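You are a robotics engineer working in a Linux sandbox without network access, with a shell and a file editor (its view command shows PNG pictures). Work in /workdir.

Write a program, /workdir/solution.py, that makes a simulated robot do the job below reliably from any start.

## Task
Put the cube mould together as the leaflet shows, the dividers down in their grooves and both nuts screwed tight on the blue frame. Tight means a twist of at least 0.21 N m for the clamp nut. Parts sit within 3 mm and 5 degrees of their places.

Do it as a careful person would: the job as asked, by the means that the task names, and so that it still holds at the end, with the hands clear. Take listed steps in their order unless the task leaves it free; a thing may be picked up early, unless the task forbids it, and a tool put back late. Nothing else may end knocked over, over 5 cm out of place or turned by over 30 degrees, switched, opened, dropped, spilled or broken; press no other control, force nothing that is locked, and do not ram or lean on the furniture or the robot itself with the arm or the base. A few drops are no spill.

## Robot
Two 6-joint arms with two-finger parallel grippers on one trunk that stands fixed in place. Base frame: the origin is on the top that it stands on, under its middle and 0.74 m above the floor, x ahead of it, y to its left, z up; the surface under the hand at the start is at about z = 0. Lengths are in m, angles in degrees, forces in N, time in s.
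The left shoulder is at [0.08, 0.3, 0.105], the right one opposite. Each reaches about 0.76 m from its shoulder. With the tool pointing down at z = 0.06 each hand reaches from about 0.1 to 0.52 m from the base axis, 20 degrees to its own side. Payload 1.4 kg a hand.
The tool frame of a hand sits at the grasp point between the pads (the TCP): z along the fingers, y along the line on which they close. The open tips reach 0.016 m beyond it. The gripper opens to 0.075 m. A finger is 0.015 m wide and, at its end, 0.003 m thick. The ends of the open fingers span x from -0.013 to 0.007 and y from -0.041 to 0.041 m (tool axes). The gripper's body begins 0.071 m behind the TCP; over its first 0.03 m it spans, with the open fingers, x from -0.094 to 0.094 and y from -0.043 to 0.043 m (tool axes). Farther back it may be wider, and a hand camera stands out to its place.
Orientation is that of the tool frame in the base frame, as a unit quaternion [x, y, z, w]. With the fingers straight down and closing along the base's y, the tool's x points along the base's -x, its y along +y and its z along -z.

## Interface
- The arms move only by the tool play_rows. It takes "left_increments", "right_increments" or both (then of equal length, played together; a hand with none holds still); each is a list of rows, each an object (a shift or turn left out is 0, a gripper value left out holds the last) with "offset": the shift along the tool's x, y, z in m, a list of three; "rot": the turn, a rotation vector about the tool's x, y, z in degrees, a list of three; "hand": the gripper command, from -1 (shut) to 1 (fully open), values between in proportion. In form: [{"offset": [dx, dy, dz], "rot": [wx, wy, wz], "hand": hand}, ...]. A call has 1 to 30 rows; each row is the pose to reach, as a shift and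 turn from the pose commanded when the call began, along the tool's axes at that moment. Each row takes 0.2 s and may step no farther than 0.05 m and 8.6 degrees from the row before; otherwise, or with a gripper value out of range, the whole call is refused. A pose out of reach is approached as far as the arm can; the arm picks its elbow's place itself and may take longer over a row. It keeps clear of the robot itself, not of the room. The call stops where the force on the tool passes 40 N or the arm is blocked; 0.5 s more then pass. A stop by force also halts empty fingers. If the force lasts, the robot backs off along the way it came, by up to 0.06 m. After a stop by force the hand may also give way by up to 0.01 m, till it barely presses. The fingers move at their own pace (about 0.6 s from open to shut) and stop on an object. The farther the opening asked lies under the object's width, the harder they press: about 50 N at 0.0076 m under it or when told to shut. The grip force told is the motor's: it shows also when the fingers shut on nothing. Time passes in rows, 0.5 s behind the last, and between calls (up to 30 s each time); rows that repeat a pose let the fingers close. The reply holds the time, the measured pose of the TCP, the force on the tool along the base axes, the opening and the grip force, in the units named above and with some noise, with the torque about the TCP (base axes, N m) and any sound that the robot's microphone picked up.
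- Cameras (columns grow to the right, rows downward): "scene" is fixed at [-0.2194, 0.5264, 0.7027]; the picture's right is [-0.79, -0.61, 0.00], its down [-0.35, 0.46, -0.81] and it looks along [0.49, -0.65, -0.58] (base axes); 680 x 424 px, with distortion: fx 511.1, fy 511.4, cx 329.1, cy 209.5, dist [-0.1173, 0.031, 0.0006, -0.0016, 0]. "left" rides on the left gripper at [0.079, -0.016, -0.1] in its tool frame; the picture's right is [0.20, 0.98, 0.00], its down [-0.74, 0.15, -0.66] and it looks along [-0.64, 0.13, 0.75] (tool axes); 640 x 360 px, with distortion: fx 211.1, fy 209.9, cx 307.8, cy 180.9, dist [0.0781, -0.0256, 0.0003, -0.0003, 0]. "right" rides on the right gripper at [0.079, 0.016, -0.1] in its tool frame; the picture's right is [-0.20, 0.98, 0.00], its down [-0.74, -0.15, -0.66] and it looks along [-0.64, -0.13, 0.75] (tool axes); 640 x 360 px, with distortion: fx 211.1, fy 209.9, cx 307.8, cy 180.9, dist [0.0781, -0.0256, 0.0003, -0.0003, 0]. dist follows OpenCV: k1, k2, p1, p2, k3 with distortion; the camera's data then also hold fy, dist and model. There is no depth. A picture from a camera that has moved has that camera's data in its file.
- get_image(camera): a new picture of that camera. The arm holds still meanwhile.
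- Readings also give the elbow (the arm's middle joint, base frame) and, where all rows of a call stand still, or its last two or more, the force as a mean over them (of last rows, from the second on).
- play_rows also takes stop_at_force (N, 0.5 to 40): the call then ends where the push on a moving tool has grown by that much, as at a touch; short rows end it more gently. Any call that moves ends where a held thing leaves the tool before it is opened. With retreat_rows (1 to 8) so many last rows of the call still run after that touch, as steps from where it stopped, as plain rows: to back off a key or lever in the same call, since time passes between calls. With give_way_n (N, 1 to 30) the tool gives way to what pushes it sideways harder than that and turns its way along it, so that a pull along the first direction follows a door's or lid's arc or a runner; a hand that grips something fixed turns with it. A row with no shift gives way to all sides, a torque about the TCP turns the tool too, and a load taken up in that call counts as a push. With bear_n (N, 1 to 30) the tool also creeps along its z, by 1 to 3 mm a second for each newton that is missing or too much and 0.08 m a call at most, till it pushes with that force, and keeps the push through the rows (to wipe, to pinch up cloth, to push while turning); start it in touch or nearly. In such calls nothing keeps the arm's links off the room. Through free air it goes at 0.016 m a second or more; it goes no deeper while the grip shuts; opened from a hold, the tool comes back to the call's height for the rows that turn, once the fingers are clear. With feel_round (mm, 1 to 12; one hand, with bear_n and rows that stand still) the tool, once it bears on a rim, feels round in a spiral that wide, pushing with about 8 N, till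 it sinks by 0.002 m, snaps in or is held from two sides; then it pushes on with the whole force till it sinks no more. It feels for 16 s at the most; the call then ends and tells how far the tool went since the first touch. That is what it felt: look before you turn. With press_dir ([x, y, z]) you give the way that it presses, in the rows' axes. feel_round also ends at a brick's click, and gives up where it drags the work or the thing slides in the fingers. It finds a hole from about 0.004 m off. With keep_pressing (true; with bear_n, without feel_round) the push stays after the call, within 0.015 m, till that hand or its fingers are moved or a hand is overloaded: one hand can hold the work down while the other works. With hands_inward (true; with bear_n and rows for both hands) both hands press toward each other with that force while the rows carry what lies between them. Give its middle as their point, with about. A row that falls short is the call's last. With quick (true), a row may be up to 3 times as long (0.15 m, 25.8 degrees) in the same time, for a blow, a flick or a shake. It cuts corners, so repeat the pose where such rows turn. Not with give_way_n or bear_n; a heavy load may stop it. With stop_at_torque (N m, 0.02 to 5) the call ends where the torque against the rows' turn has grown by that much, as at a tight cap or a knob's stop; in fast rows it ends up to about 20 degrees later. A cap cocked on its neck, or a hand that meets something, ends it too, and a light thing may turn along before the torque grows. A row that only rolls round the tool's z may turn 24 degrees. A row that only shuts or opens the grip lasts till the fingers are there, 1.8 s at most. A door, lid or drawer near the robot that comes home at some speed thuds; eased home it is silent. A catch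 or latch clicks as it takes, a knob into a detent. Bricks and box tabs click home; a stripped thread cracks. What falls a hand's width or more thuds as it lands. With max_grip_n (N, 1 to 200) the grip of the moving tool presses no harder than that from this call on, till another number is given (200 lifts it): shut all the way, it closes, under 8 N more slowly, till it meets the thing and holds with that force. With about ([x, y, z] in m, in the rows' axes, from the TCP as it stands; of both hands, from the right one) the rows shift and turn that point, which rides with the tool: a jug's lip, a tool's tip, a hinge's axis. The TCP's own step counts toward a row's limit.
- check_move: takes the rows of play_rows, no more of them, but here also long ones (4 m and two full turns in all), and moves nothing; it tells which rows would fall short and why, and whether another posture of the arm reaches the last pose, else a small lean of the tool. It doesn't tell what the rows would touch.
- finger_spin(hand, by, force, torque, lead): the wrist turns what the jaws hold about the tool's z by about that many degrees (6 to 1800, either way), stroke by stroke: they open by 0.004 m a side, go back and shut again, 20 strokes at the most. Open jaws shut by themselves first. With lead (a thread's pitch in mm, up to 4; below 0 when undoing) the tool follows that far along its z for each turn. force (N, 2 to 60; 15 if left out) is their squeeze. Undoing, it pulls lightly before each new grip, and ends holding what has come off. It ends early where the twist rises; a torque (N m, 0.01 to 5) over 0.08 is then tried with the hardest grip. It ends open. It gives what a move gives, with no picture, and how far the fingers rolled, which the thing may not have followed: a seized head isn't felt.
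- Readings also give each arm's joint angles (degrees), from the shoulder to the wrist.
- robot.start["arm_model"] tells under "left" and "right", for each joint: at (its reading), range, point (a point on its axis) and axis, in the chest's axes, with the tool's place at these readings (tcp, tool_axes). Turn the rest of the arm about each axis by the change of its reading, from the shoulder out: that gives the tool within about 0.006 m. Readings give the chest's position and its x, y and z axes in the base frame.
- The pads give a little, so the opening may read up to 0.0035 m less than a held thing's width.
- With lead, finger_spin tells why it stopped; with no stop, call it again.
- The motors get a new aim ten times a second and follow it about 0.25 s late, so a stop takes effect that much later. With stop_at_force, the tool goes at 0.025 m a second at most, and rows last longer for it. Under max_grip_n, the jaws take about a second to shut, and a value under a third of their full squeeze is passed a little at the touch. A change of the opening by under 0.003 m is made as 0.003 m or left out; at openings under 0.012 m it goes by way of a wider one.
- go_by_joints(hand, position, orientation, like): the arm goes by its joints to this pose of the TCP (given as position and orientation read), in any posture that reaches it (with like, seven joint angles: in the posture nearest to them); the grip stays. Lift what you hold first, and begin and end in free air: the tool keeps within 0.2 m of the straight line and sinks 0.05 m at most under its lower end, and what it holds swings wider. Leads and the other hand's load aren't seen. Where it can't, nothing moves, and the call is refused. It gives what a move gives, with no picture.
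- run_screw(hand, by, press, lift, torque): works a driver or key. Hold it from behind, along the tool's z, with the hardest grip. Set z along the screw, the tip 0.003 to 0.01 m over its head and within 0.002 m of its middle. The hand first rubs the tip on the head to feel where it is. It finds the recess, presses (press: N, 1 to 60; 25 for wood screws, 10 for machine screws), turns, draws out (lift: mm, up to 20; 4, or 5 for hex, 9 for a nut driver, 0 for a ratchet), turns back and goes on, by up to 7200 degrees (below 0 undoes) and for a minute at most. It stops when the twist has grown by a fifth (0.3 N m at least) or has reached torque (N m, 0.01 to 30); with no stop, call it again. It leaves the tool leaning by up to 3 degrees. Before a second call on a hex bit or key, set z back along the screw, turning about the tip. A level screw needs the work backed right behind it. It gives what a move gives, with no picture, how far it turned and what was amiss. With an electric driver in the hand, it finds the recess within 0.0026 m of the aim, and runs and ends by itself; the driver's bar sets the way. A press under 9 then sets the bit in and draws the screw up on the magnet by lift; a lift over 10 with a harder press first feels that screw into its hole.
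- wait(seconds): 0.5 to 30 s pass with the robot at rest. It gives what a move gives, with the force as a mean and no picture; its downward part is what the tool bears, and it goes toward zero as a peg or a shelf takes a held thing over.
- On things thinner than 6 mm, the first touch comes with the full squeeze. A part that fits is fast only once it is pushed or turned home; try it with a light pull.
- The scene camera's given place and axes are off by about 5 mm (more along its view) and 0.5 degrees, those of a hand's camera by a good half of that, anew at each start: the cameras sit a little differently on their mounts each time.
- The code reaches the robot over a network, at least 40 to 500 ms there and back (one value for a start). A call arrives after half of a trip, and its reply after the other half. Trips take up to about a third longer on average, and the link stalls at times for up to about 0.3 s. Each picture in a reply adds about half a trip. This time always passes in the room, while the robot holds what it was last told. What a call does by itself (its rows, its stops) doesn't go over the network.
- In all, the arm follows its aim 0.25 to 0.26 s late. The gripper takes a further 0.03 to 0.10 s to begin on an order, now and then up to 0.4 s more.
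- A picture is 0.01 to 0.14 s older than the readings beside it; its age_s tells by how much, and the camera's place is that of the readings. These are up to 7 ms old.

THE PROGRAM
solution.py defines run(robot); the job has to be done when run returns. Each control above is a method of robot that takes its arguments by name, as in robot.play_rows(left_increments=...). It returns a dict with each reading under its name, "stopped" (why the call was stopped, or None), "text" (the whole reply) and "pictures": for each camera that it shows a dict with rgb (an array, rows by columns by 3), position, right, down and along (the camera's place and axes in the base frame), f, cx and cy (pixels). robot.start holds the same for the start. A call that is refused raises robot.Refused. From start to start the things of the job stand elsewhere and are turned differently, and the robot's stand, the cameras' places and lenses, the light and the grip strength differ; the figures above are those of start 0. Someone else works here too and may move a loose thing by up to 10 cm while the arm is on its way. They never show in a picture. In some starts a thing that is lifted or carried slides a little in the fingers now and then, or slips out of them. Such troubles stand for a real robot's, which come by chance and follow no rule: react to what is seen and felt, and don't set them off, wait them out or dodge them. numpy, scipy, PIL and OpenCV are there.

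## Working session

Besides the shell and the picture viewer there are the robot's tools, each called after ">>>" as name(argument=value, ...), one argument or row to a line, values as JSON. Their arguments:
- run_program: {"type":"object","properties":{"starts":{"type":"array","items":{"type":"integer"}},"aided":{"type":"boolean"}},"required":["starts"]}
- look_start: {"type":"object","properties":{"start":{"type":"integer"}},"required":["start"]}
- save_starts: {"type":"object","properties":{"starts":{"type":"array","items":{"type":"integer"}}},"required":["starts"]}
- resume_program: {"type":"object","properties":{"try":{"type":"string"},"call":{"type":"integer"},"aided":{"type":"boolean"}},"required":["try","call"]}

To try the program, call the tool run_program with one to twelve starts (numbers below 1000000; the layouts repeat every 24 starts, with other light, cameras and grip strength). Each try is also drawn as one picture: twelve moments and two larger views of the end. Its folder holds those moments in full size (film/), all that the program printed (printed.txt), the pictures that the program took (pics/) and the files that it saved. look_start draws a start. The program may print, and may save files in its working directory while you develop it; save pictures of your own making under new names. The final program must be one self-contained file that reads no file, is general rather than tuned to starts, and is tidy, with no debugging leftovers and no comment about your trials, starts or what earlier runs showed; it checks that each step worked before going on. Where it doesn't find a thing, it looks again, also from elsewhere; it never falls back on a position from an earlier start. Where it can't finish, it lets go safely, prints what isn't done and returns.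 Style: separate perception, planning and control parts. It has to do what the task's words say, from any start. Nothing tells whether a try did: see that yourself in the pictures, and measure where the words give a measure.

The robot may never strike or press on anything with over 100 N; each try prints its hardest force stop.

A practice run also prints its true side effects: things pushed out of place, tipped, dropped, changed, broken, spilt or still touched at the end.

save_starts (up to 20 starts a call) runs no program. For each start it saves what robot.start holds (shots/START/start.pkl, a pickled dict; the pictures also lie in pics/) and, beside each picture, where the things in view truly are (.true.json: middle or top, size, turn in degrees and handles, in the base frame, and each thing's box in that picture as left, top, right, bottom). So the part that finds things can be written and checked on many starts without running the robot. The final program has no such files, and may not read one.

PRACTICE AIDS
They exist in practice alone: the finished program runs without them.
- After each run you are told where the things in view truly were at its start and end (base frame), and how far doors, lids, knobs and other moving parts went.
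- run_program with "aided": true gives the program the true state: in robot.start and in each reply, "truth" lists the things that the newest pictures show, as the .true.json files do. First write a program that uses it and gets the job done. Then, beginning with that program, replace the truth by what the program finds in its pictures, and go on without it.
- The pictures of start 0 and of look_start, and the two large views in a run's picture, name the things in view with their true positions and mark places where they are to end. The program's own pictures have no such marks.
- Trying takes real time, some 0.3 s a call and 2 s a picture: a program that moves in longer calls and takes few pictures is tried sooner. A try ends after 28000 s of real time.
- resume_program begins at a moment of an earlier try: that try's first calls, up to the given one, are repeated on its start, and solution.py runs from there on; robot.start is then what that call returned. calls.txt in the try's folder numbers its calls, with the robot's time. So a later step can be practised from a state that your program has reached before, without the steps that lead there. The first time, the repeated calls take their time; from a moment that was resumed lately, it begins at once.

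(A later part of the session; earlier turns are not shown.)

```bash
cd /workdir && cat src/e_planning.py src/f_arm.py
```

```text
# ======================================================================================
# Planning: free space and routes
# ======================================================================================

LIMIT_ROOM = 2.5 * DEG
FAR = 0.04
TRAVEL_ROOM = 0.014


class Space:
    """What one arm, with a given opening and perhaps a load, has to keep clear of."""

    def __init__(self, world, side, gap, ignored=(), load=None):
        self.world, self.side = world, side
        carried = [thing for thing in world.things if thing.parent == side]
        loads = [(thing.shape, world.local_pose(thing)) for thing in carried if thing not in ignored]
        self.hand = np.vstack([hand_balls(side, gap)] + [moved_balls(local, shape.balls)
                                                         for shape, local in loads + ([load] if load else [])])
        self.obstacles = [(thing.shape.solids, world.pose(thing)) for thing in world.things
                          if thing not in carried and thing not in ignored]
        self.obstacles += [(TRUNK, np.eye(4))] + [(solids, np.eye(4)) for solids in PEDESTALS.values()]
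        self.obstacles = [(solids, inverse(frame), apply(frame, solids.corners)) for solids, frame in self.obstacles]
        self.lows = np.array([corners.min(0) for *_, corners in self.obstacles]) - FAR
        self.highs = np.array([corners.max(0) for *_, corners in self.obstacles]) + FAR
        other = other_side(side)
        self.other_arm = arm_balls(world.true_frames(other, world.joints[other]))

    def clearance(self, joints, table=True, other_arm=True):
        """The least distance of the arm from anything, up to FAR."""
        frames = self.world.true_frames(self.side, joints)
        hand, links = moved_balls(frames[-1], self.hand), link_balls(frames)
        least = min(FAR, (hand[:, 2] - hand[:, 3]).min() + (0 if table else TRAVEL_ROOM))
        for rows in (hand, links):
            low, high = (rows[:, :3] - rows[:, 3:]).min(0), (rows[:, :3] + rows[:, 3:]).max(0)
            for index in np.flatnonzero(((low < self.highs) & (high > self.lows)).all(1)):
                solids, local, _ = self.obstacles[index]
                if rows is hand or solids is not PEDESTALS[self.side]:
                    least = min(least, solids.clearance(moved_balls(local, rows), least))
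        least = min(least, ball_gap(hand, links[:UPPER_ARM_BALLS]))
        if other_arm:
            least = min(least, ball_gap(np.vstack([hand[::4], links]), self.other_arm) - 0.02)
        return least

    def passable(self, start, end, rooms):
        """Whether the straight way in joint space is free; the room asked for may be less at its ends."""
        length = travel_length(start, end)
        count = int(length / 0.012) + 2
        for index in sorted(range(1, count), key=lambda index: -(index & -index)):
            share = index / count
            wanted = min(TRAVEL_ROOM, rooms[0] + 0.08 * share * length, rooms[1] + 0.08 * (1 - share) * length)
            if self.clearance(start + share * (end - start)) < wanted:
                return False
        return True

    def route(self, start, goal):
        """Joint angles to pass through from start to goal, or None."""
        first, last = self.clearance(start) - 1.5 * MM, self.clearance(goal) - 1.5 * MM
        if self.passable(start, goal, (first, last)):
            return [goal]
        from_start, to_goal = [], []
        for via in self.detours(start, goal):
            if self.clearance(via) < TRAVEL_ROOM + 4 * MM:
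                continue
            reached, reaching = self.passable(start, via, (first, FAR)), self.passable(via, goal, (FAR, last))
            if reached and reaching:
                return [via, goal]
            pairs = [(via, other) for other in to_goal] * reached + [(other, via) for other in from_start] * reaching
            for before, after in pairs[:4]:
                if self.passable(before, after, (FAR, FAR)):
                    return [before, after, goal]
            from_start += [via] * reached
            to_goal += [via] * reaching
        return None

    def detours(self, start, goal):
        """Postures above and nearer than the two ends, the shortest detours first."""
        random = np.random.default_rng(0)
        vias = []
        for share in random.choice([0.0, 0.5, 1.0], 400):
            tool = arm_frames(self.side, start + share * (goal - start))[-1]
            outward = unit((tool[:3, 3] - FOOT[self.side]) * (1, 1, 0))
            size = random.uniform(0.2, 1)
            shift = Z * random.uniform(0.03, 0.16) - outward * random.uniform(0, 0.16) + random.normal(0, 0.025, 3)
            lean = np.cross(outward, Z) * random.uniform(-0.1, 0.6) + Z * random.normal(0, 0.4)
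            via = arm_joints(self.side, pose(turn(lean * size ** 2) @ tool[:3, :3], tool[:3, 3] + shift * size))
            if joint_room(via) > LIMIT_ROOM:
                vias.append(via)
        return sorted(vias, key=lambda via: travel_length(start, via) + travel_length(via, goal))[:200]


def travel_length(start, end):
    """About how far the farthest part of the arm moves between two postures."""
    return np.linalg.norm((end - start) * (0.45, 0.4, 0.35, 0.25, 0.18, 0.14))


def parked(side):
    """The posture in which an arm waits, folded and turned away from the work."""
    outward = turn(Z * np.sign(FOOT[side][1]) * 75 * DEG)
    return arm_joints(side, pose(outward @ turn(-Y * 5 * DEG) @ DOWN, FOOT[side] + outward @ (0.2, 0, 0.185)))


# ======================================================================================
# Planning: where to look from
# ======================================================================================

def viewpoints(world, side, points, distances, random, room=0.025):
    """Free postures from which the hand's camera sees the points, the most telling and nearest first."""
    middle, rated = points.mean(0), []
    swing = np.arctan2(*(middle - FOOT[side])[1::-1])
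    mount = MOUNT[side]
    blockers = [(PALM, np.eye(4))] + [(FINGER, finger) for finger in finger_poses(world.gaps[side])]
    for _ in range(700):
        lean, yaw, roll = random.uniform((-10, -25, -115), (55, 25, 115)) * DEG
        rotation = turn(Z * swing) @ turn(-Y * lean) @ turn(X * yaw) @ turn(Z * roll) @ DOWN
        sight = mount[:3, :3] @ unit(np.array([random.uniform(-0.5, 0.5), random.uniform(-0.55, -0.3), 1]))
        tool = pose(rotation, middle - rotation @ (mount[:3, 3] + sight * random.uniform(*distances)))
        joints = world.joints_for(side, tool)
        if joint_room(joints) < LIMIT_ROOM or tool[2, 3] < TIP + room:
            continue
        local = apply(inverse(tool), points)
        seen = apply(inverse(mount), local)
        shown = (np.abs(seen[:, :2]) < seen[:, 2:] * (1.3, 0.76)).all(1)
        for solids, frame in blockers:
            shown &= ~solids.hide(apply(inverse(frame), local), apply(inverse(frame), mount[:3, 3]), 3 * MM)
        steepness = -(rotation @ sight)[2]
        rated.append((0.5 * travel_length(world.joints[side], joints) - shown.mean() - 0.6 * steepness, joints))
    space = Space(world, side, world.gaps[side])
    return (joints for _, joints in sorted(rated, key=lambda entry: entry[0]) if space.clearance(joints) >= room)


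# ======================================================================================
# Planning: grasps and transfers
# ======================================================================================

class Handling:
    """How a kind of thing is gripped: where on it, across which width, and how wide the fingers open."""

    def __init__(self, spots, yaws, leans, width, opening, release, lift):
        self.width, self.opening, self.release, self.lift = width, opening, release, lift
        self.grasps = []
        for (*spot, cost), yaw, lean in itertools.product(spots, yaws, leans):
            rotation = turn(Z * yaw * DEG) @ turn(Y * lean * DEG) @ DOWN
            grasp = pose(rotation, spot + rotation[:, 0] * 3 * MM)
            lowest = apply(grasp, FINGER.corners)[:, 2].min()
            self.grasps.append((raised(grasp, max(0.0, 1.5 * MM - lowest)), cost + (lean / 20) ** 2))


LEANS = (0, 12, -12, 24, -24, 36, -36, 48, -48)
HANDLING = {
    WALL: Handling([(0, 0, 0.037, 0)], (0, 180), LEANS, WALL_WIDTH, 0.042, 0.028, 0.03),
    DIVIDER: Handling([(0, 0, 0.048, 0)], (90, -90), LEANS[:5], DIVIDER_THICK, 0.022, 0.014, 0.035),
    FRAME: Handling([(0, y, 0, 0) for y in (0.033, -0.033)], (0, 180), LEANS[:7], 0.016, 0.04, 0.026, 0.03),
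    NUT: Handling([(0, 0, 0, 0)], range(0, 360, 20), LEANS, 2 * NUT_RADIUS, 0.052, 0.042, 0.03),
}


def hover_over(world, thing, tool):
    """The tool pose from which the open fingers go down onto a thing."""
    top = apply(world.pose(thing), thing.shape.solids.corners)[:, 2].max()
    return raised(tool, top + 0.016 - apply(tool, FINGER.corners)[:, 2].min())


def reach_cost(world, side, tools):
    """Grows as these tool poses come near the ends of the arm's reach; infinite beyond."""
    room = min(joint_room(world.joints_for(side, tool)) for tool in tools)
    return np.inf if room < LIMIT_ROOM else max(0.0, 1 - room / (12 * DEG)) ** 2


def crowding_cost(space, tools, needed, table=False):
    """Grows as the arm comes near other things at these tool poses; infinite if it is nearer than needed."""
    least = min(space.clearance(space.world.joints_for(space.side, tool), table, False) for tool in tools)
    return np.inf if least < needed else 2 * max(0.0, 1 - least / 0.008) ** 2


class Transfer:
    """One arm's way of taking a thing from one pose to another."""

    def __init__(self, side, grasp, start, goal, approach, cost):
        self.side, self.grasp, self.start, self.goal, self.approach, self.cost = side, grasp, start, goal, approach, cost


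def plan_transfer(world, thing, start, goals, approach, sides=SIDES, upright=False):
    """The best transfer to one of the goals, which are reached from approach above them; None if there is none."""
    handling, options = HANDLING[thing.shape], []
    for side, (grasp, cost) in itertools.product(sides, handling.grasps):
        if upright and tilt_of(grasp) > DEG:
            continue
        cost += reach_cost(world, side, [start @ grasp, raised(start @ grasp, handling.lift + 0.012)])
        for goal in goals if cost < np.inf else []:
            total = cost + reach_cost(world, side, [goal @ grasp, raised(goal @ grasp, approach)])
            if total < np.inf:
                options.append(Transfer(side, grasp, start, goal, approach, total))
    best, spaces = None, {}
    for option in sorted(options, key=lambda option: option.cost):
        if best and option.cost >= best.cost:
            break
        for gap, frame, rise in ((handling.opening, start, handling.lift), (handling.release, option.goal, approach)):
            if (option.side, gap) not in spaces:
                spaces[option.side, gap] = Space(world, option.side, gap, [thing])
            tools = [raised(frame @ option.grasp, share * rise) for share in (0, 0.5, 1)]
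            option.cost += crowding_cost(spaces[option.side, gap], tools, 2 * MM)
        if option.cost < (best.cost if best else np.inf):
            best = option
    return best


def withdrawn(side, tool):
    """A posture somewhat above this tool pose and nearer to the arm's foot."""
    outward = unit((tool[:3, 3] - FOOT[side]) * (1, 1, 0))
    postures = [arm_joints(side, pose(turn(np.cross(outward, Z) * lean * DEG) @ tool[:3, :3],
                                      tool[:3, 3] + Z * 0.05 - outward * 0.03)) for lean in range(0, 40, 5)]
    return next((joints for joints in postures if joint_room(joints) > LIMIT_ROOM), arm_joints(side, tool))


# ======================================================================================
# Control: one arm
# ======================================================================================

ROW_SHIFT, ROW_TURN, MOST_ROWS = 0.04, 8 * DEG, 30
SIDEWAYS = np.array([1, 1, 0, 0, 0, 1])


class Trouble(Exception):
    """A step did not go as planned."""


class Arm:
    """Moves one arm. It keeps the pose last commanded (the aim), which has to lead the soft arm by its sag."""

    def __init__(self, robot, world, side):
        self.robot, self.world, self.side = robot, world, side
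        self.skew, self.sag = np.zeros(6), np.zeros(6)
        self.note(robot.start)
        self.aim = self.measured

    def note(self, reply):
        self.measured = pose(Rotation.from_quat(reply[f"{self.side}_orientation"]).as_matrix(),
                             reply[f"{self.side}_position"])
        self.force = np.array(reply[f"{self.side}_ft_force"])
        self.moment = np.array(reply[f"{self.side}_moment"])
        self.world.gaps[self.side] = reply[f"{self.side}_finger_gap"]
        self.world.note_joints(self.side, arm_joints(self.side, self.measured) + self.skew)

    @property
    def gap(self):
        return self.world.gaps[self.side]

    @property
    def joints(self):
        return self.world.joints[self.side]

    @property
    def tool(self):
        """Where the tool really is."""
        return self.world.pose(self.side)

    def look(self):
        view = self.world.view(self.side, self.robot.get_image(camera=self.side)["pictures"][self.side])
        self.skew = view.joints - arm_joints(self.side, self.measured)
        return view

    def play(self, aims, opening=None, **options):
        """Goes through the aims, one to a row, with rows in between where a step is too long."""
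        aims = [aim for start, end in itertools.pairwise([self.aim] + aims) for aim in line(start, end, ROW_SHIFT)]
        grip = {} if opening is None else {"hand": float(np.clip(2 * opening / FULL_GAP - 1, -1, 1))}
        for first in range(0, len(aims), MOST_ROWS):
            batch = aims[first:first + MOST_ROWS]
            steps = [inverse(self.aim) @ aim for aim in batch]
            rows = [{"offset": step[:3, 3].tolist(), "rot": (turn_of(step) / DEG).tolist(), **grip} for step in steps]
            reply = self.robot.play_rows(**{f"{self.side}_increments": rows}, **options)
            self.note(reply)
            self.aim = batch[-1]
            if reply["stopped"] or "out of reach" in reply["text"]:
                self.aim = self.measured
                raise Trouble(f"the {self.side} arm was stopped: {reply['stopped'] or 'out of reach'}")

    def grip(self, opening, **options):
        self.play([self.aim] * 4, opening, **options)

    def aim_at(self, joints):
        return displaced(arm_frames(self.side, joints - self.skew)[-1], self.sag)

    def aim_for(self, tool):
        """The aim that brings the tool really to this pose."""
        joints = self.world.joints_for(self.side, tool)
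        if joint_room(joints) < 0.5 * DEG:
            raise Trouble(f"the {self.side} arm cannot reach there")
        return self.aim_at(joints)

    def follow(self, route, opening=None, pace=1.0):
        """Goes through postures, straight in joint space, easing into the last."""
        aims, start = [self.aim], self.joints
        for end in route:
            count = int(travel_length(start, end) / (0.004 * pace)) + 2
            fine = [self.aim_at(joints) for joints in np.linspace(start, end, count)]
            for index, (here, ahead) in enumerate(itertools.pairwise(fine)):
                shift, angle = separation(aims[-1], ahead)
                easing = min(pace, 0.25 + 0.05 * (count - index)) if end is route[-1] else pace
                if shift > ROW_SHIFT * easing or angle > ROW_TURN * easing:
                    aims.append(here)
            aims.append(fine[-1])
            start = end
        self.play(aims[1:] + aims[-1:], opening)

    def travel(self, joints, opening=None, pace=1.0):
        """Goes to a posture by a free route."""
        route = Space(self.world, self.side, max(self.gap, opening or 0)).route(self.joints, joints)
        if route is None:
            raise Trouble(f"the {self.side} arm has no free route")
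        self.follow(route, opening, pace)

    def trace(self, tools, step=0.01, opening=None, **options):
        """Takes the tool straight through these true poses."""
        aims = [self.aim] + [self.aim_for(tool) for tool in tools]
        aims = [aim for start, end in itertools.pairwise(aims) for aim in line(start, end, step)]
        self.play(aims + aims[-1:], opening, **options)

    def allow_for_miss(self, tool, gain=0.8):
        """Takes the tool's miss of this pose into the sag."""
        self.sag += gain * offset(tool, self.tool)

    def settle(self, tool, tolerance=1.2 * MM, tries=3):
        """Goes straight to a pose in free air and corrects the aim until the tool is really there."""
        for attempt in range(tries + 1):
            self.trace([tool])
            shift, angle = separation(self.tool, tool)
            if shift + 0.03 * angle < tolerance or attempt == tries:
                break
            self.allow_for_miss(tool)

    def relax(self):
        """Stops pushing or carrying: the aim goes to where the arm is."""
        self.sag = np.zeros(6)
        self.play(line(self.aim, self.measured, 0.006))


def line(start, end, step):
    """Poses along the straight way between two poses, without the first."""
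    shift, angle = separation(start, end)
    count = int(max(shift / step, angle / min(ROW_TURN, step * 5))) + 1
    return [blend(start, end, (index + 1) / count) for index in range(count)]
```

```bash
cd /workdir && cat dev/harness.py dev/exp1.py dev/exp2.py dev/S.py dev/mk.sh
```

```text
# ---- development only ----
import pickle, time, traceback
np.set_printoptions(precision=2,suppress=True,linewidth=170)
class Tape:
    def __init__(s,robot):
        s.robot=robot;s.Refused=robot.Refused;s.start=robot.start;s.log=[('start',{},robot.start)];s.truth=robot.start.get('truth');s.n=0
    def __getattr__(s,name):
        def call(**kw):
            s.n+=1
            try: rep=getattr(s.robot,name)(**kw)
            except s.Refused as e:
                s.log.append((name,kw,('refused',str(e))));raise
            s.log.append((name,kw,rep))
            if rep.get('truth'): s.truth=rep['truth']
            return rep
        return call
    def dump(s): pickle.dump(s.log,open('tape.pkl','wb'))
KINDS={'mould base':BASE,'grooved wall':WALL,'filling frame':FRAME,'clamp nut':NUT,'divider holder':HOLDER,'leaflet':LEAFLET}
def e6(A,B):
    """A relative to B in mm and degrees"""
    d=inverse(B)@A;return np.r_[d[:3,3]/MM,turn_of(d)/DEG].round(2)
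import copyreg
def shape_named(n): return {s.name:s for s in (BASE,WALL,DIVIDER,FRAME,NUT,HOLDER,LEAFLET)}[n]

class Job:
    def __init__(s,robot):
        s.robot=robot;s.world=w=World();s.arms={side:Arm(robot,w,side) for side in SIDES};s.random=np.random.default_rng(1)
        s.th={}
        for t in robot.start['truth']:
            if t['name'] in KINDS:
                sh=KINDS[t['name']]
                s.th.setdefault(sh.name,[]).append(w.put(Thing(sh),None,flat_pose(*t['centre'][:2],t['yaw']*DEG),resting(1,0.5)))
        s.base=s.th['base'][0]
        s.th['divider']=[w.put(Thing(DIVIDER),s.th['holder'][0],flat_pose(x,0,0,SLOT_FLOOR),spread((.5,1.5,.2),(.3,1.5,1))) for x in SLOTS]
    def say(s,*a): print(f'[{s.robot.n}]',*a)
    def look(s,arm,things,limits=(12,7,4,2.5,2)):
        v=arm.look();ms=s.world.observe(v,things,limits)
        s.say('  look',' '.join(f'{m.thing.shape.name}:{m.agreeing.sum()}/{len(m.edges)}' for m in ms));return v
    def park(s,side): s.arms[side].travel(parked(side),FULL_GAP)
    def view(s,arm,thing,dist=(0.2,0.3),room=0.025):
        pts=apply(s.world.pose(thing),thing.shape.edges[::7,:3])
        arm.travel(next(viewpoints(s.world,arm.side,pts,dist,s.random,room)))
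    def calibrate(s,side):
        arm=s.arms[side];w=s.world
        for k in range(4):
            pts=apply(w.pose(s.base),BASE.edges[::7,:3])
            c=list(itertools.islice(viewpoints(w,side,pts,(0.25,0.36) if k==0 else (0.16,0.3),s.random,0.035 if k==0 else 0.025),12))
            arm.travel(c[0] if k==0 else max(c,key=lambda q:min(np.abs(q-p)@(1,1,1,1,2,1) for p in seen)))
            seen=[arm.joints] if k==0 else seen+[arm.joints]
            v=s.look(arm,[s.base],(35,22,12,7,4,2.5,2) if k<2 else (12,7,4,2.5,2));w.observe_fingers(v)
        s.say(side,'zero',w.value((side,'zero'))/DEG)
    def pick(s,thing,p):
        w=s.world;arm=s.arms[p.side];h=HANDLING[thing.shape]
        s.say('pick',thing.shape.name,p.side,round(tilt_of(p.grasp)/DEG),round(p.cost,1))
        s.park(other_side(p.side))
        hover=hover_over(w,thing,w.pose(thing)@p.grasp)
        arm.travel(w.joints_for(p.side,hover),h.opening)
        s.look(arm,[thing]+([thing.parent] if thing.parent else []))
        g=w.pose(thing)@p.grasp
        arm.settle(hover_over(w,thing,g),2*MM,1);arm.settle(g,1.5*MM,2)
        arm.grip(0)
        s.say('  shut',arm.gap,e6(arm.tool,g),arm.force)
        d=e6(inverse(w.pose(thing))@arm.tool,p.grasp)
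        snapped=p.grasp@nudge(np.r_[d[0]*MM,0,d[2]*MM,0,d[4]*DEG,0])
        w.put(thing,p.side,inverse(snapped),spread((1,0.3,1),(0.4,1,0.4)))
        arm.sag[:]=0
        up=raised(arm.tool,h.lift+0.012);arm.trace([up]);arm.allow_for_miss(up,0.8)
        s.say('  lifted',arm.gap,'sag',arm.sag[:3]/MM,arm.sag[3:]/DEG,arm.force,arm.moment)
    def tool_for(s,thing,P): return P@inverse(s.world.local_pose(thing))
    def approach(s,thing,p,goal,others):
        w=s.world;arm=s.arms[p.side]
        arm.travel(w.joints_for(p.side,s.tool_for(thing,raised(goal(),p.approach))))
        w.loosen(thing,spread((1,0.1,1),(0.2,1,0.2)))
        s.look(arm,[thing]+others);s.say('  in hand',w.value(thing)[:3]/MM,w.value(thing)[3:]/DEG)
    def work_in(s,arm,thing,entry,feet,level,sway,sizes=(0,1,1.3,1.6,2,2,2.5)):
        w=s.world
        for k,size in enumerate(sizes):
            t=np.arange(1,17)/8*2*np.pi
            ch=np.zeros((16,6));ch[:,0]=np.sin(t)*sway[0]*MM;ch[:,1]=np.sin(t+np.pi/2*(-1)**k)*sway[1]*MM;ch[:,5]=np.sin(t*1.5)*sway[2]*DEG
            P=[displaced(entry,np.r_[entry[:3,:3]@c[:3]*(1,1,0),c[3:]]*size) for c in ch] if size else []
            arm.trace([s.tool_for(thing,q) for q in P+[entry]],0.004 if size else 0.002)
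            z=apply(w.pose(thing),feet)[:,2]-level
            s.say('   work',size,z/MM,e6(w.pose(thing),entry),arm.force)
            if z.max()<-0.002: return k
            arm.allow_for_miss(s.tool_for(thing,entry),0.6*SIDEWAYS)
        return None
    def seat(s,arm,thing,goal):
        w=s.world
        arm.trace([s.tool_for(thing,raised(goal,-0.005-max(arm.sag[2],0)))],0.005)
        s.say('  seated',e6(w.pose(thing),goal),arm.force)
    def release(s,thing,p,local,sigma):
        w=s.world;arm=s.arms[p.side];h=HANDLING[thing.shape]
        arm.relax()
        arm.grip(h.release)
        w.put(thing,s.base,local,sigma);w.loosen(s.base,resting(.3,.2)*(1,1,0,0,0,1))
        arm.trace([raised(arm.tool,0.05)])
        s.look(arm,[s.base]+[t for t in w.things if t.parent is s.base])
        s.say('  placed',e6(w.local_pose(thing),local))
    def walls(s):
        w=s.world
        places=[flat_pose(0,PIN_Y,0,PLATE),flat_pose(0,-PIN_Y,np.pi,PLATE)]
        left=list(s.th['wall'])
        while left:
            opts=[(plan_transfer(w,t,w.pose(t),[w.pose(s.base)@pl],0.03),t,pl) for t in left for pl in places]
            p,t,pl=max([min([o for o in opts if o[0] and o[1] is t],key=lambda o:o[0].cost) for t in left],key=lambda o:o[0].cost)
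            left.remove(t);places=[q for q in places if q is not pl]
            s.pick(t,p)
            goal=lambda:w.pose(s.base)@pl;arm=s.arms[p.side]
            s.approach(t,p,goal,[s.base]);arm.settle(s.tool_for(t,raised(goal(),0.021)))
            s.seat(arm,t,goal())
            s.release(t,p,pl,spread((.4,.4,.2),(.3,.1,.2)))
    def dividers(s,xs=GROOVES,repeat=3):
        w=s.world
        for t,x in zip(s.th['divider'],xs):
            p=plan_transfer(w,t,w.pose(t),[w.pose(s.base)@flat_pose(x,0,a,PLATE) for a in (0,np.pi)],0.07)
            if p is None: s.say('no plan');continue
            arm=s.arms[p.side]
            a=round(yaw_of(inverse(w.pose(s.base))@p.goal)/np.pi)*np.pi
            def local():
                g=sorted([apply(w.local_pose(wl),(x*np.sign(w.local_pose(wl)[0,0]),-0.004,0.05)) for wl in s.th['wall']],key=lambda q:q[1])
                d=g[1]-g[0];m=(g[0]+g[1])/2
                return flat_pose(m[0],m[1],a+np.arctan2(-d[0],d[1]),PLATE)
            goal=lambda:w.pose(s.base)@local()
            s.pick(t,p)
            s.approach(t,p,goal,[s.base]+s.th['wall'])
            for rep in range(repeat):
                rooms={sg:joint_room(w.joints_for(p.side,s.tool_for(t,goal()@nudge(np.r_[0,0,0.054,-sg*12*DEG,0,0],np.array([0,sg*DIVIDER_WIDTH/2,0]))))) for sg in (1,-1)}
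                ok=[sg for sg in rooms if rooms[sg]>2*DEG];sign=ok[rep%len(ok)]
                corner=np.array([0,sign*DIVIDER_WIDTH/2,0])
                def way(out,z,tilt): return goal()@nudge(np.r_[0,sign*out,WALL_HEIGHT+z,-sign*tilt*DEG,0,0],corner)
                top=PLATE+WALL_HEIGHT
                arm.settle(s.tool_for(t,way(-0.0015,0.004,12)))
                s.look(arm,[t,s.base]+s.th['wall'])
                k1=s.work_in(arm,t,way(-0.0015,-0.007,12),[corner],top,(2,0,0))
                k2=None
                if k1 is not None:
                    arm.trace([s.tool_for(t,way(0.0005,-0.008,11)),s.tool_for(t,way(0.001,-0.009,6))],0.003)
                    k2=s.work_in(arm,t,way(0.001,-0.011,4),[corner,-corner],top,(2,0,0.7))
                s.say('RESULT divider',k1,k2)
                if k2 is not None:
                    arm.trace([s.tool_for(t,way(0,-0.018,0))],0.003)
                    if rep==repeat-1: break
                arm.trace([s.tool_for(t,way(0,0.02,0))],0.005);arm.allow_for_miss(s.tool_for(t,way(0,0.02,0)))
            if k2 is None: raise Trouble('x')
            s.seat(arm,t,goal())
            s.release(t,p,local(),spread((.4,.4,.5),(.5,.5,.5)))
    def frame(s,repeat=6):
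        w=s.world;t=s.th['frame'][0]
        p=plan_transfer(w,t,w.pose(t),[w.pose(s.base)@flat_pose(0,0,a,0.062) for a in (0,np.pi)],0.046)
        pl=inverse(w.pose(s.base))@p.goal;goal=lambda:w.pose(s.base)@pl;arm=s.arms[p.side]
        s.pick(t,p)
        s.approach(t,p,goal,[s.base]+s.th['wall'])
        holes=np.array([(STUD_X,0,0),(-STUD_X,0,0)])
        for rep in range(repeat):
            arm.settle(s.tool_for(t,raised(goal(),0.037)))
            w.loosen(t,spread((.3,0.1,.3),(0.2,1,0.2)))
            s.look(arm,[t,s.base]+s.th['wall']);s.say('  in hand',w.value(t)[:3]/MM,w.value(t)[3:]/DEG)
            k=s.work_in(arm,t,raised(goal(),0.025),holes,STUD_TOP,(1.5,1.5,0.5))
            s.say('RESULT frame',k)
            if k is not None and rep>=repeat-2: break
            arm.trace([s.tool_for(t,raised(goal(),0.046))],0.005);arm.allow_for_miss(s.tool_for(t,raised(goal(),0.046)))
        if k is None: raise Trouble('x')
        s.seat(arm,t,goal())
        s.release(t,p,pl,spread((.4,.4,.5),(.5,.2,.3)))
def run(robot):
    robot=Tape(robot)
    try:
        j=Job(robot)
        for side in SIDES:
            arm=j.arms[side];arm.follow([withdrawn(side,arm.measured)]);j.park(side)
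        for side in SIDES: j.calibrate(side);j.park(side)
        j.walls()
        j.dividers()
        j.frame()
        for side in SIDES: j.park(side)
    except Exception: traceback.print_exc()
    finally: robot.dump()

class Job:
    def __init__(s,robot):
        s.robot=robot;s.world=w=World();s.arms={side:Arm(robot,w,side) for side in SIDES};s.random=np.random.default_rng(1)
        s.th={}
        for t in robot.start['truth']:
            if t['name'] in KINDS:
                sh=KINDS[t['name']]
                s.th.setdefault(sh.name,[]).append(w.put(Thing(sh),None,flat_pose(*t['centre'][:2],t['yaw']*DEG),resting(1,0.5)))
        s.base=s.th['base'][0]
        s.th['divider']=[w.put(Thing(DIVIDER),s.th['holder'][0],flat_pose(x,0,0,SLOT_FLOOR),spread((.5,1.5,.2),(.3,1.5,1))) for x in SLOTS]
    def say(s,*a): print(f'[{s.robot.n}]',*a)
    def look(s,arm,things,limits=(12,7,4,2.5,2)):
        v=arm.look();ms=s.world.observe(v,things,limits)
        s.say('  look',' '.join(f'{m.thing.shape.name}:{m.agreeing.sum()}/{len(m.edges)}' for m in ms));return v
    def park(s,side): s.arms[side].travel(parked(side),FULL_GAP)
    def view(s,arm,thing,dist=(0.2,0.3),room=0.025):
        pts=apply(s.world.pose(thing),thing.shape.edges[::7,:3])
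        arm.travel(next(viewpoints(s.world,arm.side,pts,dist,s.random,room)))
    def calibrate(s,side):
        arm=s.arms[side];w=s.world
        for k in range(4):
            pts=apply(w.pose(s.base),BASE.edges[::7,:3])
            c=list(itertools.islice(viewpoints(w,side,pts,(0.25,0.36) if k==0 else (0.16,0.3),s.random,0.035 if k==0 else 0.025),12))
            arm.travel(c[0] if k==0 else max(c,key=lambda q:min(np.abs(q-p)@(1,1,1,1,2,1) for p in seen)))
            seen=[arm.joints] if k==0 else seen+[arm.joints]
            v=s.look(arm,[s.base],(35,22,12,7,4,2.5,2) if k<2 else (12,7,4,2.5,2));w.observe_fingers(v)
        s.say(side,'zero',w.value((side,'zero'))/DEG)
    def pick(s,thing,p):
        w=s.world;arm=s.arms[p.side];h=HANDLING[thing.shape]
        s.say('pick',thing.shape.name,p.side,round(tilt_of(p.grasp)/DEG),round(p.cost,1))
        s.park(other_side(p.side))
        hover=hover_over(w,thing,w.pose(thing)@p.grasp)
        arm.travel(w.joints_for(p.side,hover),h.opening)
        s.look(arm,[thing]+([thing.parent] if thing.parent else []))
        g=w.pose(thing)@p.grasp
        arm.settle(hover_over(w,thing,g),2*MM,1);arm.settle(g,1.5*MM,2)
        arm.grip(0)
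        s.say('  shut',arm.gap,e6(arm.tool,g),arm.force)
        d=e6(inverse(w.pose(thing))@arm.tool,p.grasp)
        snapped=p.grasp@nudge(np.r_[d[0]*MM,0,d[2]*MM,0,d[4]*DEG,0])
        w.put(thing,p.side,inverse(snapped),spread((1,0.3,1),(0.4,1,0.4)))
        arm.sag[:]=0
        up=raised(arm.tool,h.lift+0.012);arm.trace([up]);arm.allow_for_miss(up,0.8)
        s.say('  lifted',arm.gap,'sag',arm.sag[:3]/MM,arm.sag[3:]/DEG,arm.force,arm.moment)
    def tool_for(s,thing,P): return P@inverse(s.world.local_pose(thing))
    def approach(s,thing,p,goal,others):
        w=s.world;arm=s.arms[p.side]
        arm.travel(w.joints_for(p.side,s.tool_for(thing,raised(goal(),p.approach))))
        w.loosen(thing,spread((1,0.1,1),(0.2,1,0.2)))
        s.look(arm,[thing]+others);s.say('  in hand',w.value(thing)[:3]/MM,w.value(thing)[3:]/DEG)
    def work_in(s,arm,thing,entry,feet,level,sway,sizes=(0,1,1.3,1.6,2,2,2.5)):
        w=s.world
        for k,size in enumerate(sizes):
            t=np.arange(1,17)/8*2*np.pi
            ch=np.zeros((16,6));ch[:,0]=np.sin(t)*sway[0]*MM;ch[:,1]=np.sin(t+np.pi/2*(-1)**k)*sway[1]*MM;ch[:,5]=np.sin(t*1.5)*sway[2]*DEG
            P=[displaced(entry,np.r_[entry[:3,:3]@c[:3]*(1,1,0),c[3:]]*size) for c in ch] if size else []
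            arm.trace([s.tool_for(thing,q) for q in P+[entry]],0.004 if size else 0.002)
            z=apply(w.pose(thing),feet)[:,2]-level
            s.say('   work',size,z/MM,e6(w.pose(thing),entry),arm.force)
            if z.max()<-0.002: return k
            arm.allow_for_miss(s.tool_for(thing,entry),0.6*SIDEWAYS)
        return None
    def seat(s,arm,thing,goal):
        w=s.world
        arm.trace([s.tool_for(thing,raised(goal,-0.005-max(arm.sag[2],0)))],0.005)
        s.say('  seated',e6(w.pose(thing),goal),arm.force)
    def release(s,thing,p,local,sigma):
        w=s.world;arm=s.arms[p.side];h=HANDLING[thing.shape]
        arm.relax()
        arm.grip(h.release)
        w.put(thing,s.base,local,sigma);w.loosen(s.base,resting(.3,.2)*(1,1,0,0,0,1))
        arm.trace([raised(arm.tool,0.05)])
        s.look(arm,[s.base]+[t for t in w.things if t.parent is s.base])
        s.say('  placed',e6(w.local_pose(thing),local))
    def walls(s):
        w=s.world
        places=[flat_pose(0,PIN_Y,0,PLATE),flat_pose(0,-PIN_Y,np.pi,PLATE)]
        left=list(s.th['wall'])
        while left:
            opts=[(plan_transfer(w,t,w.pose(t),[w.pose(s.base)@pl],0.03),t,pl) for t in left for pl in places]
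            p,t,pl=max([min([o for o in opts if o[0] and o[1] is t],key=lambda o:o[0].cost) for t in left],key=lambda o:o[0].cost)
            left.remove(t);places=[q for q in places if q is not pl]
            s.pick(t,p)
            goal=lambda:w.pose(s.base)@pl;arm=s.arms[p.side]
            s.approach(t,p,goal,[s.base]);arm.settle(s.tool_for(t,raised(goal(),0.021)))
            s.seat(arm,t,goal())
            s.release(t,p,pl,spread((.4,.4,.2),(.3,.1,.2)))
    def dividers(s,xs=GROOVES,repeat=3):
        w=s.world
        for t,x in zip(s.th['divider'],xs):
            p=plan_transfer(w,t,w.pose(t),[w.pose(s.base)@flat_pose(x,0,a,PLATE) for a in (0,np.pi)],0.07)
            if p is None: s.say('no plan');continue
            arm=s.arms[p.side]
            a=round(yaw_of(inverse(w.pose(s.base))@p.goal)/np.pi)*np.pi
            def local():
                g=sorted([apply(w.local_pose(wl),(x*np.sign(w.local_pose(wl)[0,0]),-0.004,0.05)) for wl in s.th['wall']],key=lambda q:q[1])
                d=g[1]-g[0];m=(g[0]+g[1])/2
                return flat_pose(m[0],m[1],a+np.arctan2(-d[0],d[1]),PLATE)
            goal=lambda:w.pose(s.base)@local()
            s.pick(t,p)
            s.approach(t,p,goal,[s.base]+s.th['wall'])
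            for rep in range(repeat):
                rooms={sg:joint_room(w.joints_for(p.side,s.tool_for(t,goal()@nudge(np.r_[0,0,0.054,-sg*12*DEG,0,0],np.array([0,sg*DIVIDER_WIDTH/2,0]))))) for sg in (1,-1)}
                ok=[sg for sg in rooms if rooms[sg]>2*DEG];sign=ok[rep%len(ok)]
                corner=np.array([0,sign*DIVIDER_WIDTH/2,0])
                def way(out,z,tilt): return goal()@nudge(np.r_[0,sign*out,WALL_HEIGHT+z,-sign*tilt*DEG,0,0],corner)
                top=PLATE+WALL_HEIGHT
                arm.settle(s.tool_for(t,way(-0.0015,0.004,12)))
                s.look(arm,[t,s.base]+s.th['wall'])
                k1=s.work_in(arm,t,way(-0.0015,-0.007,12),[corner],top,(2,0,0))
                k2=None
                if k1 is not None:
                    arm.trace([s.tool_for(t,way(0.0005,-0.008,11)),s.tool_for(t,way(0.001,-0.009,6))],0.003)
                    k2=s.work_in(arm,t,way(0.001,-0.011,4),[corner,-corner],top,(2,0,0.7))
                s.say('RESULT divider',k1,k2)
                if k2 is not None:
                    arm.trace([s.tool_for(t,way(0,-0.018,0))],0.003)
                    if rep==repeat-1: break
                arm.trace([s.tool_for(t,way(0,0.02,0))],0.005);arm.allow_for_miss(s.tool_for(t,way(0,0.02,0)))
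            if k2 is None: raise Trouble('x')
            s.seat(arm,t,goal())
            s.release(t,p,local(),spread((.4,.4,.5),(.5,.5,.5)))
    def frame(s,repeat=6):
        w=s.world;t=s.th['frame'][0]
        p=plan_transfer(w,t,w.pose(t),[w.pose(s.base)@flat_pose(0,0,a,0.062) for a in (0,np.pi)],0.046)
        pl=inverse(w.pose(s.base))@p.goal;goal=lambda:w.pose(s.base)@pl;arm=s.arms[p.side]
        s.pick(t,p)
        s.approach(t,p,goal,[s.base]+s.th['wall'])
        holes=np.array([(STUD_X,0,0),(-STUD_X,0,0)])
        for rep in range(repeat):
            arm.settle(s.tool_for(t,raised(goal(),0.037)))
            w.loosen(t,spread((.3,0.1,.3),(0.2,1,0.2)))
            s.look(arm,[t,s.base]+s.th['wall']);s.say('  in hand',w.value(t)[:3]/MM,w.value(t)[3:]/DEG)
            k=s.work_in(arm,t,raised(goal(),0.025),holes,STUD_TOP,(1.5,1.5,0.5))
            s.say('RESULT frame',k)
            if k is not None and rep>=repeat-2: break
            arm.trace([s.tool_for(t,raised(goal(),0.046))],0.005);arm.allow_for_miss(s.tool_for(t,raised(goal(),0.046)))
        if k is None: raise Trouble('x')
        s.seat(arm,t,goal())
        s.release(t,p,pl,spread((.4,.4,.5),(.5,.2,.3)))

def run(robot):
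    robot=Tape(robot)
    T=lambda n,x,y,a: dict(name=n,centre=[x,y,0],yaw=a)
    robot.start['truth']=[T('mould base',.304,-.065,-95),T('clamp nut',.409,-.094,0),T('clamp nut',.091,.116,0),T('divider holder',.217,-.32,-103),T('leaflet',.601,-.037,-93)]
    try:
        j=Job(robot);w=j.world
        for d in j.th['divider']: w.forget(d)
        parts=[w.put(Thing(WALL),j.base,pl,resting(.3,.2)) for pl in (flat_pose(0,PIN_Y,0,PLATE),flat_pose(0,-PIN_Y,np.pi,PLATE))]
        fr=w.put(Thing(FRAME),j.base,flat_pose(0,0,0,0.062),resting(.4,.2))
        for side,n in zip(('right','left'),j.th['nut']):
            j.calibrate(side);arm=j.arms[side];h=HANDLING[NUT]
            x=max((-STUD_X,STUD_X),key=lambda x:apply(w.pose(j.base),(x,0,0))[1]*(1 if side=='left' else -1))
            p=plan_transfer(w,n,w.pose(n),[w.pose(j.base)@flat_pose(x,0,a*DEG,0.078) for a in range(0,360,30)],0.028,[side],True)
            pl=inverse(w.pose(j.base))@p.goal;pl[2,3]=STUD_TOP;goal=lambda:w.pose(j.base)@pl;p.approach=0.012
            j.pick(n,p)
            j.approach(n,p,goal,[j.base,fr])
            arm.settle(j.tool_for(n,raised(goal(),0.004)))
            j.look(arm,[n,j.base,fr]);j.say('above',e6(w.pose(n),goal()),arm.joints/DEG)
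            for z in (0,-3,-6,-9):
                arm.trace([j.tool_for(n,raised(goal(),z*MM))],0.002);j.say('down',z,e6(w.pose(n),goal()),arm.force)
            j.look(arm,[n,j.base,fr])
            for k in range(3 if side=='right' else 8):
                r=robot.finger_spin(hand=side,by=360 if side=='right' else 1800,lead=1.25,torque=0.3)
                arm.note(r);arm.aim=arm.measured
                j.say('spin',{k:v for k,v in r.items() if not k.startswith(('left_','right_','chest','text','truth','pictures'))},[l for l in r['text'].split('\n') if not l.startswith(('left_','right_','chest','clock'))])
                j.say('   ',e6(w.pose(n),goal()),arm.force,arm.gap,arm.joints/DEG)
                robot.get_image(camera=side);j.say([t['centre'] for t in robot.truth if t['name']=='clamp nut'])
                if 'twist' in r['text'] and side=='left' and k>2: break
            w.put(n,j.base,pl,resting(1,1))
            arm.grip(0.045);arm.trace([raised(arm.tool,0.03)]);w.forget(n);j.park(side)
    except Exception: traceback.print_exc()
    finally: robot.dump()
import sys,pickle,time,json,glob,os
sys.path.insert(0,'/workdir/dev')
from build import source
open('/tmp/S_src.py','w').write(source())
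exec(compile(source(),'/tmp/S_src.py','exec'))
from mont import mont
np.set_printoptions(precision=4,suppress=True,linewidth=170)
def pics(run,tag=None,side=None):
    return [e for e in pickle.load(open(f'/workdir/runs/{run}/log.pkl','rb')) if e[0]=='pic' and (tag is None or e[2]==tag) and (side is None or e[1]==side)]
def lab(im,t):
    im=im.copy();cv2.putText(im,str(t),(3,14),0,0.5,(0,0,255),1);return im
def draw(view,matches,k=2,crop=None,w=None):
    im=(np.clip(view.colours*(190,158,108)/255,0,1)**0.8*255).astype(np.uint8)[:,:,::-1]
    im=cv2.resize(im,None,fx=k,fy=k,interpolation=cv2.INTER_CUBIC);allp=[]
    for m in matches:
        if not len(m.edges): continue
        px=m.found-m.normals*np.where(np.isfinite(m.misses),m.misses,0)[:,None]
        for p,ok in zip(px,m.agreeing):
            if np.abs(p).max()<2000: cv2.circle(im,(int(((p[0]+.5)*k-.5)*16),int(((p[1]+.5)*k-.5)*16)),10,(0,255,0) if ok else (0,0,255),-1,cv2.LINE_AA,4)
        allp.append(px)
    if crop is not None:
        if len(crop)==2:
            c=np.median(allp[0],0) if allp else view.size/2
            x0=int(np.clip(c[0]-crop[0]/2,0,view.size[0]-crop[0]));y0=int(np.clip(c[1]-crop[1]/2,0,view.size[1]-crop[1]));crop=(x0,y0,x0+crop[0],y0+crop[1])
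        im=im[int(crop[1]*k):int(crop[3]*k),int(crop[0]*k):int(crop[2]*k)]
    return im
KINDS={'mould base':'BASE','grooved wall':'WALL','mould divider':'DIVIDER','filling frame':'FRAME','clamp nut':'NUT','divider holder':'HOLDER','leaflet':'LEAFLET'}
def truth_things(w,truth,sig=(1,0.5)):
    out={}
    for t in truth:
        sh=globals().get(KINDS[t['name']])
        if sh is None: continue
        th=w.put(Thing(sh),None,flat_pose(t['centre'][0],t['centre'][1],t['yaw']*DEG,t['foot_top_z'][0]),resting(*sig))
        out.setdefault(sh.name,[]).append(th)
    return out
def truth_all(i):
    out=[]
    for f in sorted(glob.glob(f'/workdir/shots/{i}/pics/*.true.json')):
        for t in json.load(open(f))['things']:
            if not any(u['name']==t['name'] and np.allclose(u['centre'],t['centre'],atol=2e-3) for u in out): out.append(t)
    return out
def layout(i):
    d=pickle.load(open(f'/workdir/shots/{i}/start.pkl','rb'));T=truth_all(i)
    w=World()
    for side in SIDES:
        w.joints[side]=parked(side);w.gaps[side]=0.075
    th=truth_things(w,[t for t in T if t['name']!='mould divider'])
    th['divider']=[w.put(Thing(DIVIDER),th['holder'][0],flat_pose(x,0,0,SLOT_FLOOR),resting(.5,.5)) for x in SLOTS]
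    return w,th,d
def tape(run):
    return pickle.load(open(glob.glob(f'/workdir/runs/{int(run):03d}_*/tape.pkl')[0],'rb'))
def tim(L,n): return np.ascontiguousarray(list(L[n][2]['pictures'].values())[0]['rgb'][:,:,::-1])
#!/bin/bash
cd /workdir; cat src/*.py dev/harness.py "$@" > solution.py; python3 -c "import ast;ast.parse(open('solution.py').read())"
```

```bash
cd /workdir && ls runs/ runs/010*/ && cat runs/010*/printed.txt | cut -c1-600 | head -90; cat shots/7/pics/000_scene.true.json | python3 -c "
import json,sys
d=json.load(sys.stdin)
print(d.keys())
for t in d['things']: print(t)"
```

```text
runs/:
002_start1
004_start0
005_start7
006_start7
007_start7
008_start7
009_start7
010_start7

runs/010_start7/:
calls.txt
film
film.png
pics
printed.txt
solution.py
tape.pkl
[2]   look base:70/91
[4]   look base:97/97
[6]   look base:102/102
[8]   look base:111/113
[8] right zero [ 0.21  0.46 -0.07  0.48 -0.89 -0.57]
[8] pick nut right 0 0.2
[11]   look nut:29/46
[17]   shut 0.0288 [ 0.63 -1.25 -3.03  0.32  0.02 -0.13] [ 0.3 -0.5  3.9]
[18]   lifted 0.0288 sag [0.73 0.89 3.36] [ 0.24 -0.47  0.02] [ 0.4 -1.4 -1.2] [ 0.04 -0.02  0.06]
[20]   look nut:24/25 base:24/24 frame:82/82
[20]   in hand [-2.2  -0.75  1.84] [0.36 2.37 0.08]
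[25]   look nut:23/25 base:23/23 frame:79/79
[25] above [-0.16 -0.71  2.6   1.07  1.62  0.28] [ 18.02  -4.38  20.12 -16.64  -0.34 -92.69]
[26] down 0 [-0.45 -0.18  0.03  0.09  0.    0.35] [ 0.2 -1.1  0.3]
[27] down -3 [-0.62 -0.86 -2.94  0.08  0.    0.35] [ 0.7  1.3 -0.5]
[28] down -6 [-0.62 -0.21 -4.56  0.2   0.12  0.35] [ 0.6 -0.3  2.4]
[29] down -9 [-0.54 -0.15 -4.76  0.2   0.12  0.35] [1.9 1.1 3.8]
[30]   look nut:22/25 base:21/21 frame:77/77
[31] spin {'stopped': 'the grip shut on nothing', 'clock': 581.7, 'fingers rolled': 0.0, 'strokes': 0} ['fingers rolled: 0.0', 'strokes: 0', 'stopped: the grip shut on nothing']
[31]     [  0.96  -3.49 -13.84   2.16   0.1  -23.09] [ 0.   0.5 -0.1] 0.0072 [  19.55   -7.98   26.94  -19.95   -1.76 -117.59]
[32] [[0.287, -0.151, 0.082], [0.091, 0.116, 0.008]]
[33] spin {'stopped': 'the grip shut on nothing', 'clock': 635.5, 'fingers rolled': 0.0, 'strokes': 0} ['fingers rolled: 0.0', 'strokes: 0', 'stopped: the grip shut on nothing']
[33]     [  6.04 -14.65 -24.13   1.26   1.36 -25.99] [ 1.   0.5 -0.2] 0.0 [  16.49   -7.9    29.26  -20.96   -0.98 -117.39]
[34] [[0.287, -0.151, 0.082], [0.091, 0.116, 0.008]]
[35] spin {'stopped': 'the jaws are shut, and hold nothing', 'clock': 638.5, 'fingers rolled': 0.0, 'strokes': 0} ['fingers rolled: 0.0', 'strokes: 0', 'stopped: the jaws are shut, and hold nothing']
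[35]     [  6.04 -14.65 -24.23   1.26   1.36 -25.99] [-0.4  0.1  0.6] 0.0 [  16.49   -7.9    29.29  -20.98   -0.98 -117.39]
[36] [[0.287, -0.151, 0.082], [0.091, 0.116, 0.008]]
[41]   look base:113/113
[43]   look base:93/93
[45]   look base:91/91
[47]   look base:93/93
[47] left zero [-0.76  0.86 -0.55  1.68  3.39 -3.97]
[47] pick nut left 0 0.2
[50]   look nut:26/46
[55]   shut 0.0288 [ 0.35  0.74 -4.07 -0.03  0.21 -0.01] [-0.2  2.6 12.1]
[56]   lifted 0.0288 sag [ 1.3  -1.41  0.49] [-0.28 -0.1  -0.18] [ 1.6 -2.4  0.1] [ 0.03  0.03 -0.02]
[58]   look nut:18/23 base:100/100 frame:97/98
[58]   in hand [-2.14  0.9   1.54] [-0.47  1.05 -0.1 ]
[61]   look nut:19/23 base:98/98 frame:89/89
[61] above [ 0.09 -0.36  3.44  0.19  1.07 -0.04] [-48.91  17.7   -5.49 -14.15  -4.36 -71.26]
[62] down 0 [-0.61 -0.35 -0.36 -0.2  -0.13  0.31] [-2.3  2.3 -1.8]
[63] down -3 [-0.39  0.33 -1.86 -0.06 -0.07  0.16] [-0.2 -0.1  0.7]
[64] down -6 [-0.5  -0.82 -5.96 -0.32 -0.07  0.21] [-0.6  0.9 -0.1]
[65] down -9 [-0.42 -0.65 -5.97  0.03 -0.11  0.16] [ 1.4 -1.6  3.1]
[66]   look nut:17/23 base:96/96 frame:86/86
[67] spin {'stopped': 'the grip shut on nothing', 'clock': 741.8, 'heard': 'thud', 'fingers rolled': 0.0, 'strokes': 0} ['heard: thud', 'fingers rolled: 0.0', 'strokes: 0', 'stopped: the grip shut on nothing']
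[67]     [  3.72  -1.17 -16.56   0.51   0.43 -21.61] [-0.3  0.5  0.5] 0.0072 [-49.02  14.77   2.75 -19.35  -5.7  -92.82]
[68] [[0.288, -0.151, 0.082], [0.313, 0.128, 0.015]]
[69] spin {'stopped': None, 'clock': 815.3, 'fingers rolled': 3.0, 'strokes': 3} ['fingers rolled: 3.0', 'strokes: 3']
[69]     [  1.47  -3.33 -24.62   0.67   1.48 -44.71] [0.3 0.6 0.8] 0.0749 [ -48.6    11.72    8.55  -21.55   -4.34 -116.33]
[70] [[0.288, -0.151, 0.082], [0.313, 0.128, 0.015]]
[71] spin {'stopped': None, 'clock': 896.0, 'fingers rolled': 3.0, 'strokes': 3} ['fingers rolled: 3.0', 'strokes: 3']
[71]     [  7.36  -3.64 -25.15   1.55   1.34 -45.35] [-0.3  1.1  1.1] 0.0749 [ -49.44   11.09    9.46  -22.67   -4.59 -116.14]
[72] [[0.288, -0.151, 0.082], [0.313, 0.128, 0.015]]
[73] spin {'stopped': None, 'clock': 974.2, 'fingers rolled': 3.0, 'strokes': 3} ['fingers rolled: 3.0', 'strokes: 3']
[73]     [  8.7   -7.06 -25.5    1.46   1.65 -46.06] [-0.5 -0.4 -0.4] 0.0749 [ -49.98   10.44   10.36  -22.87   -4.26 -116.3 ]
[74] [[0.287, -0.151, 0.082], [0.313, 0.128, 0.015]]
[75] spin {'stopped': None, 'clock': 1053.4, 'fingers rolled': 3.0, 'strokes': 3} ['fingers rolled: 3.0', 'strokes: 3']
[75]     [ 12.19  -5.37 -30.05   2.81   1.93 -46.45] [-0.3  0.5 -0.5] 0.0749 [ -50.54    9.79   12.31  -25.51   -4.14 -116.15]
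[76] [[0.288, -0.149, 0.082], [0.313, 0.128, 0.015]]
[77] spin {'stopped': 'the arm has no room for the strokes', 'clock': 1107.5, 'fingers rolled': 3.0, 'strokes': 3} ['fingers rolled: 3.0', 'strokes: 3', 'stopped: the arm has no room for the strokes']
[77]     [ 18.89  -3.16 -41.37   1.49   2.35 -47.81] [ 0.7 -0.3  0.7] 0.0583 [ -51.82   12.14   12.01  -26.3    -3.56 -116.2 ]
[78] [[0.288, -0.15, 0.082], [0.313, 0.128, 0.015]]
[79] spin {'stopped': None, 'clock': 1167.6, 'fingers rolled': 3.0, 'strokes': 3} ['fingers rolled: 3.0', 'strokes: 3']
[79]     [ 19.56  -2.92 -48.47   1.71   3.04 -48.16] [ 0.3 -0.6  0.3] 0.0749 [ -52.28   12.24   13.64  -28.32   -2.9  -116.09]
[80] [[0.288, -0.15, 0.082], [0.313, 0.128, 0.015]]
[81] spin {'stopped': 'the arm has no room for the strokes', 'clock': 1222.2, 'fingers rolled': 3.0, 'strokes': 3} ['fingers rolled: 3.0', 'strokes: 3', 'stopped: the arm has no room for the strokes']
[81]     [ 18.24  -2.15 -49.61   1.08   3.36 -48.08] [0.1 0.6 0.6] 0.0587 [ -52.24   12.94   13.04  -27.83   -2.54 -116.04]
[82] [[0.289, -0.15, 0.082], [0.313, 0.128, 0.015]]
dict_keys(['time_s', 'things'])
{'name': 'mould base', 'centre': [0.304, -0.065, 0.047], 'size': [0.274, 0.116, 0.094], 'yaw': -95.0, 'tilt': 0, 'foot_top_z': [0.0, 0.094], 'box': [267, 155, 352, 251]}
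{'name': 'grooved wall', 'centre': [0.232, 0.256, 0.025], 'size': [0.23, 0.016, 0.05], 'yaw': 85.0, 'tilt': 0, 'foot_top_z': [0.0, 0.05], 'box': [245, 274, 304, 352]}
{'name': 'grooved wall', 'centre': [0.44, 0.267, 0.025], 'size': [0.23, 0.016, 0.05], 'yaw': -4.0, 'tilt': 0, 'foot_top_z': [0.0, 0.05], 'box': [169, 265, 242, 305]}
{'name': 'mould divider', 'centre': [0.232, -0.255, 0.035], 'size': [0.006, 0.057, 0.05], 'yaw': -103.0, 'tilt': 0, 'foot_top_z': [0.01, 0.06], 'box': [353, 149, 370, 168]}
{'name': 'mould divider', 'centre': [0.222, -0.298, 0.035], 'size': [0.006, 0.057, 0.05], 'yaw': -103.0, 'tilt': 0, 'foot_top_z': [0.01, 0.06], 'box': [362, 140, 379, 159]}
{'name': 'mould divider', 'centre': [0.212, -0.341, 0.035], 'size': [0.006, 0.057, 0.05], 'yaw': -103.0, 'tilt': 0, 'foot_top_z': [0.01, 0.06], 'box': [371, 132, 388, 151]}
{'name': 'mould divider', 'centre': [0.202, -0.384, 0.035], 'size': [0.006, 0.057, 0.05], 'yaw': -103.0, 'tilt': 0, 'foot_top_z': [0.01, 0.06], 'box': [380, 123, 397, 142]}
{'name': 'filling frame', 'centre': [0.374, -0.45, 0.006], 'size': [0.272, 0.082, 0.012], 'yaw': -92.0, 'tilt': 0, 'foot_top_z': [0.0, 0.012], 'box': [319, 79, 371, 139]}
{'name': 'clamp nut', 'centre': [0.409, -0.094, 0.008], 'size': [0.029, 0.029, 0.016], 'yaw': 112.0, 'tilt': 0, 'foot_top_z': [0.0, 0.016], 'box': [276, 177, 287, 188]}
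{'name': 'clamp nut', 'centre': [0.091, 0.116, 0.008], 'size': [0.029, 0.029, 0.016], 'yaw': 162.0, 'tilt': 0, 'foot_top_z': [0.0, 0.016], 'box': [345, 281, 358, 294]}
{'name': 'divider holder', 'centre': [0.217, -0.32, 0.011], 'size': [0.18, 0.076, 0.022], 'yaw': -103.0, 'tilt': 0, 'foot_top_z': [0.0, 0.022], 'box': [346, 130, 401, 178]}
{'name': 'leaflet', 'centre': [0.601, -0.037, 0.133], 'size': [0.42, 0.193, 0.265], 'yaw': -93.0, 'tilt': 0, 'foot_top_z': [0.0, 0.265], 'box': [125, 57, 282, 217]}
```

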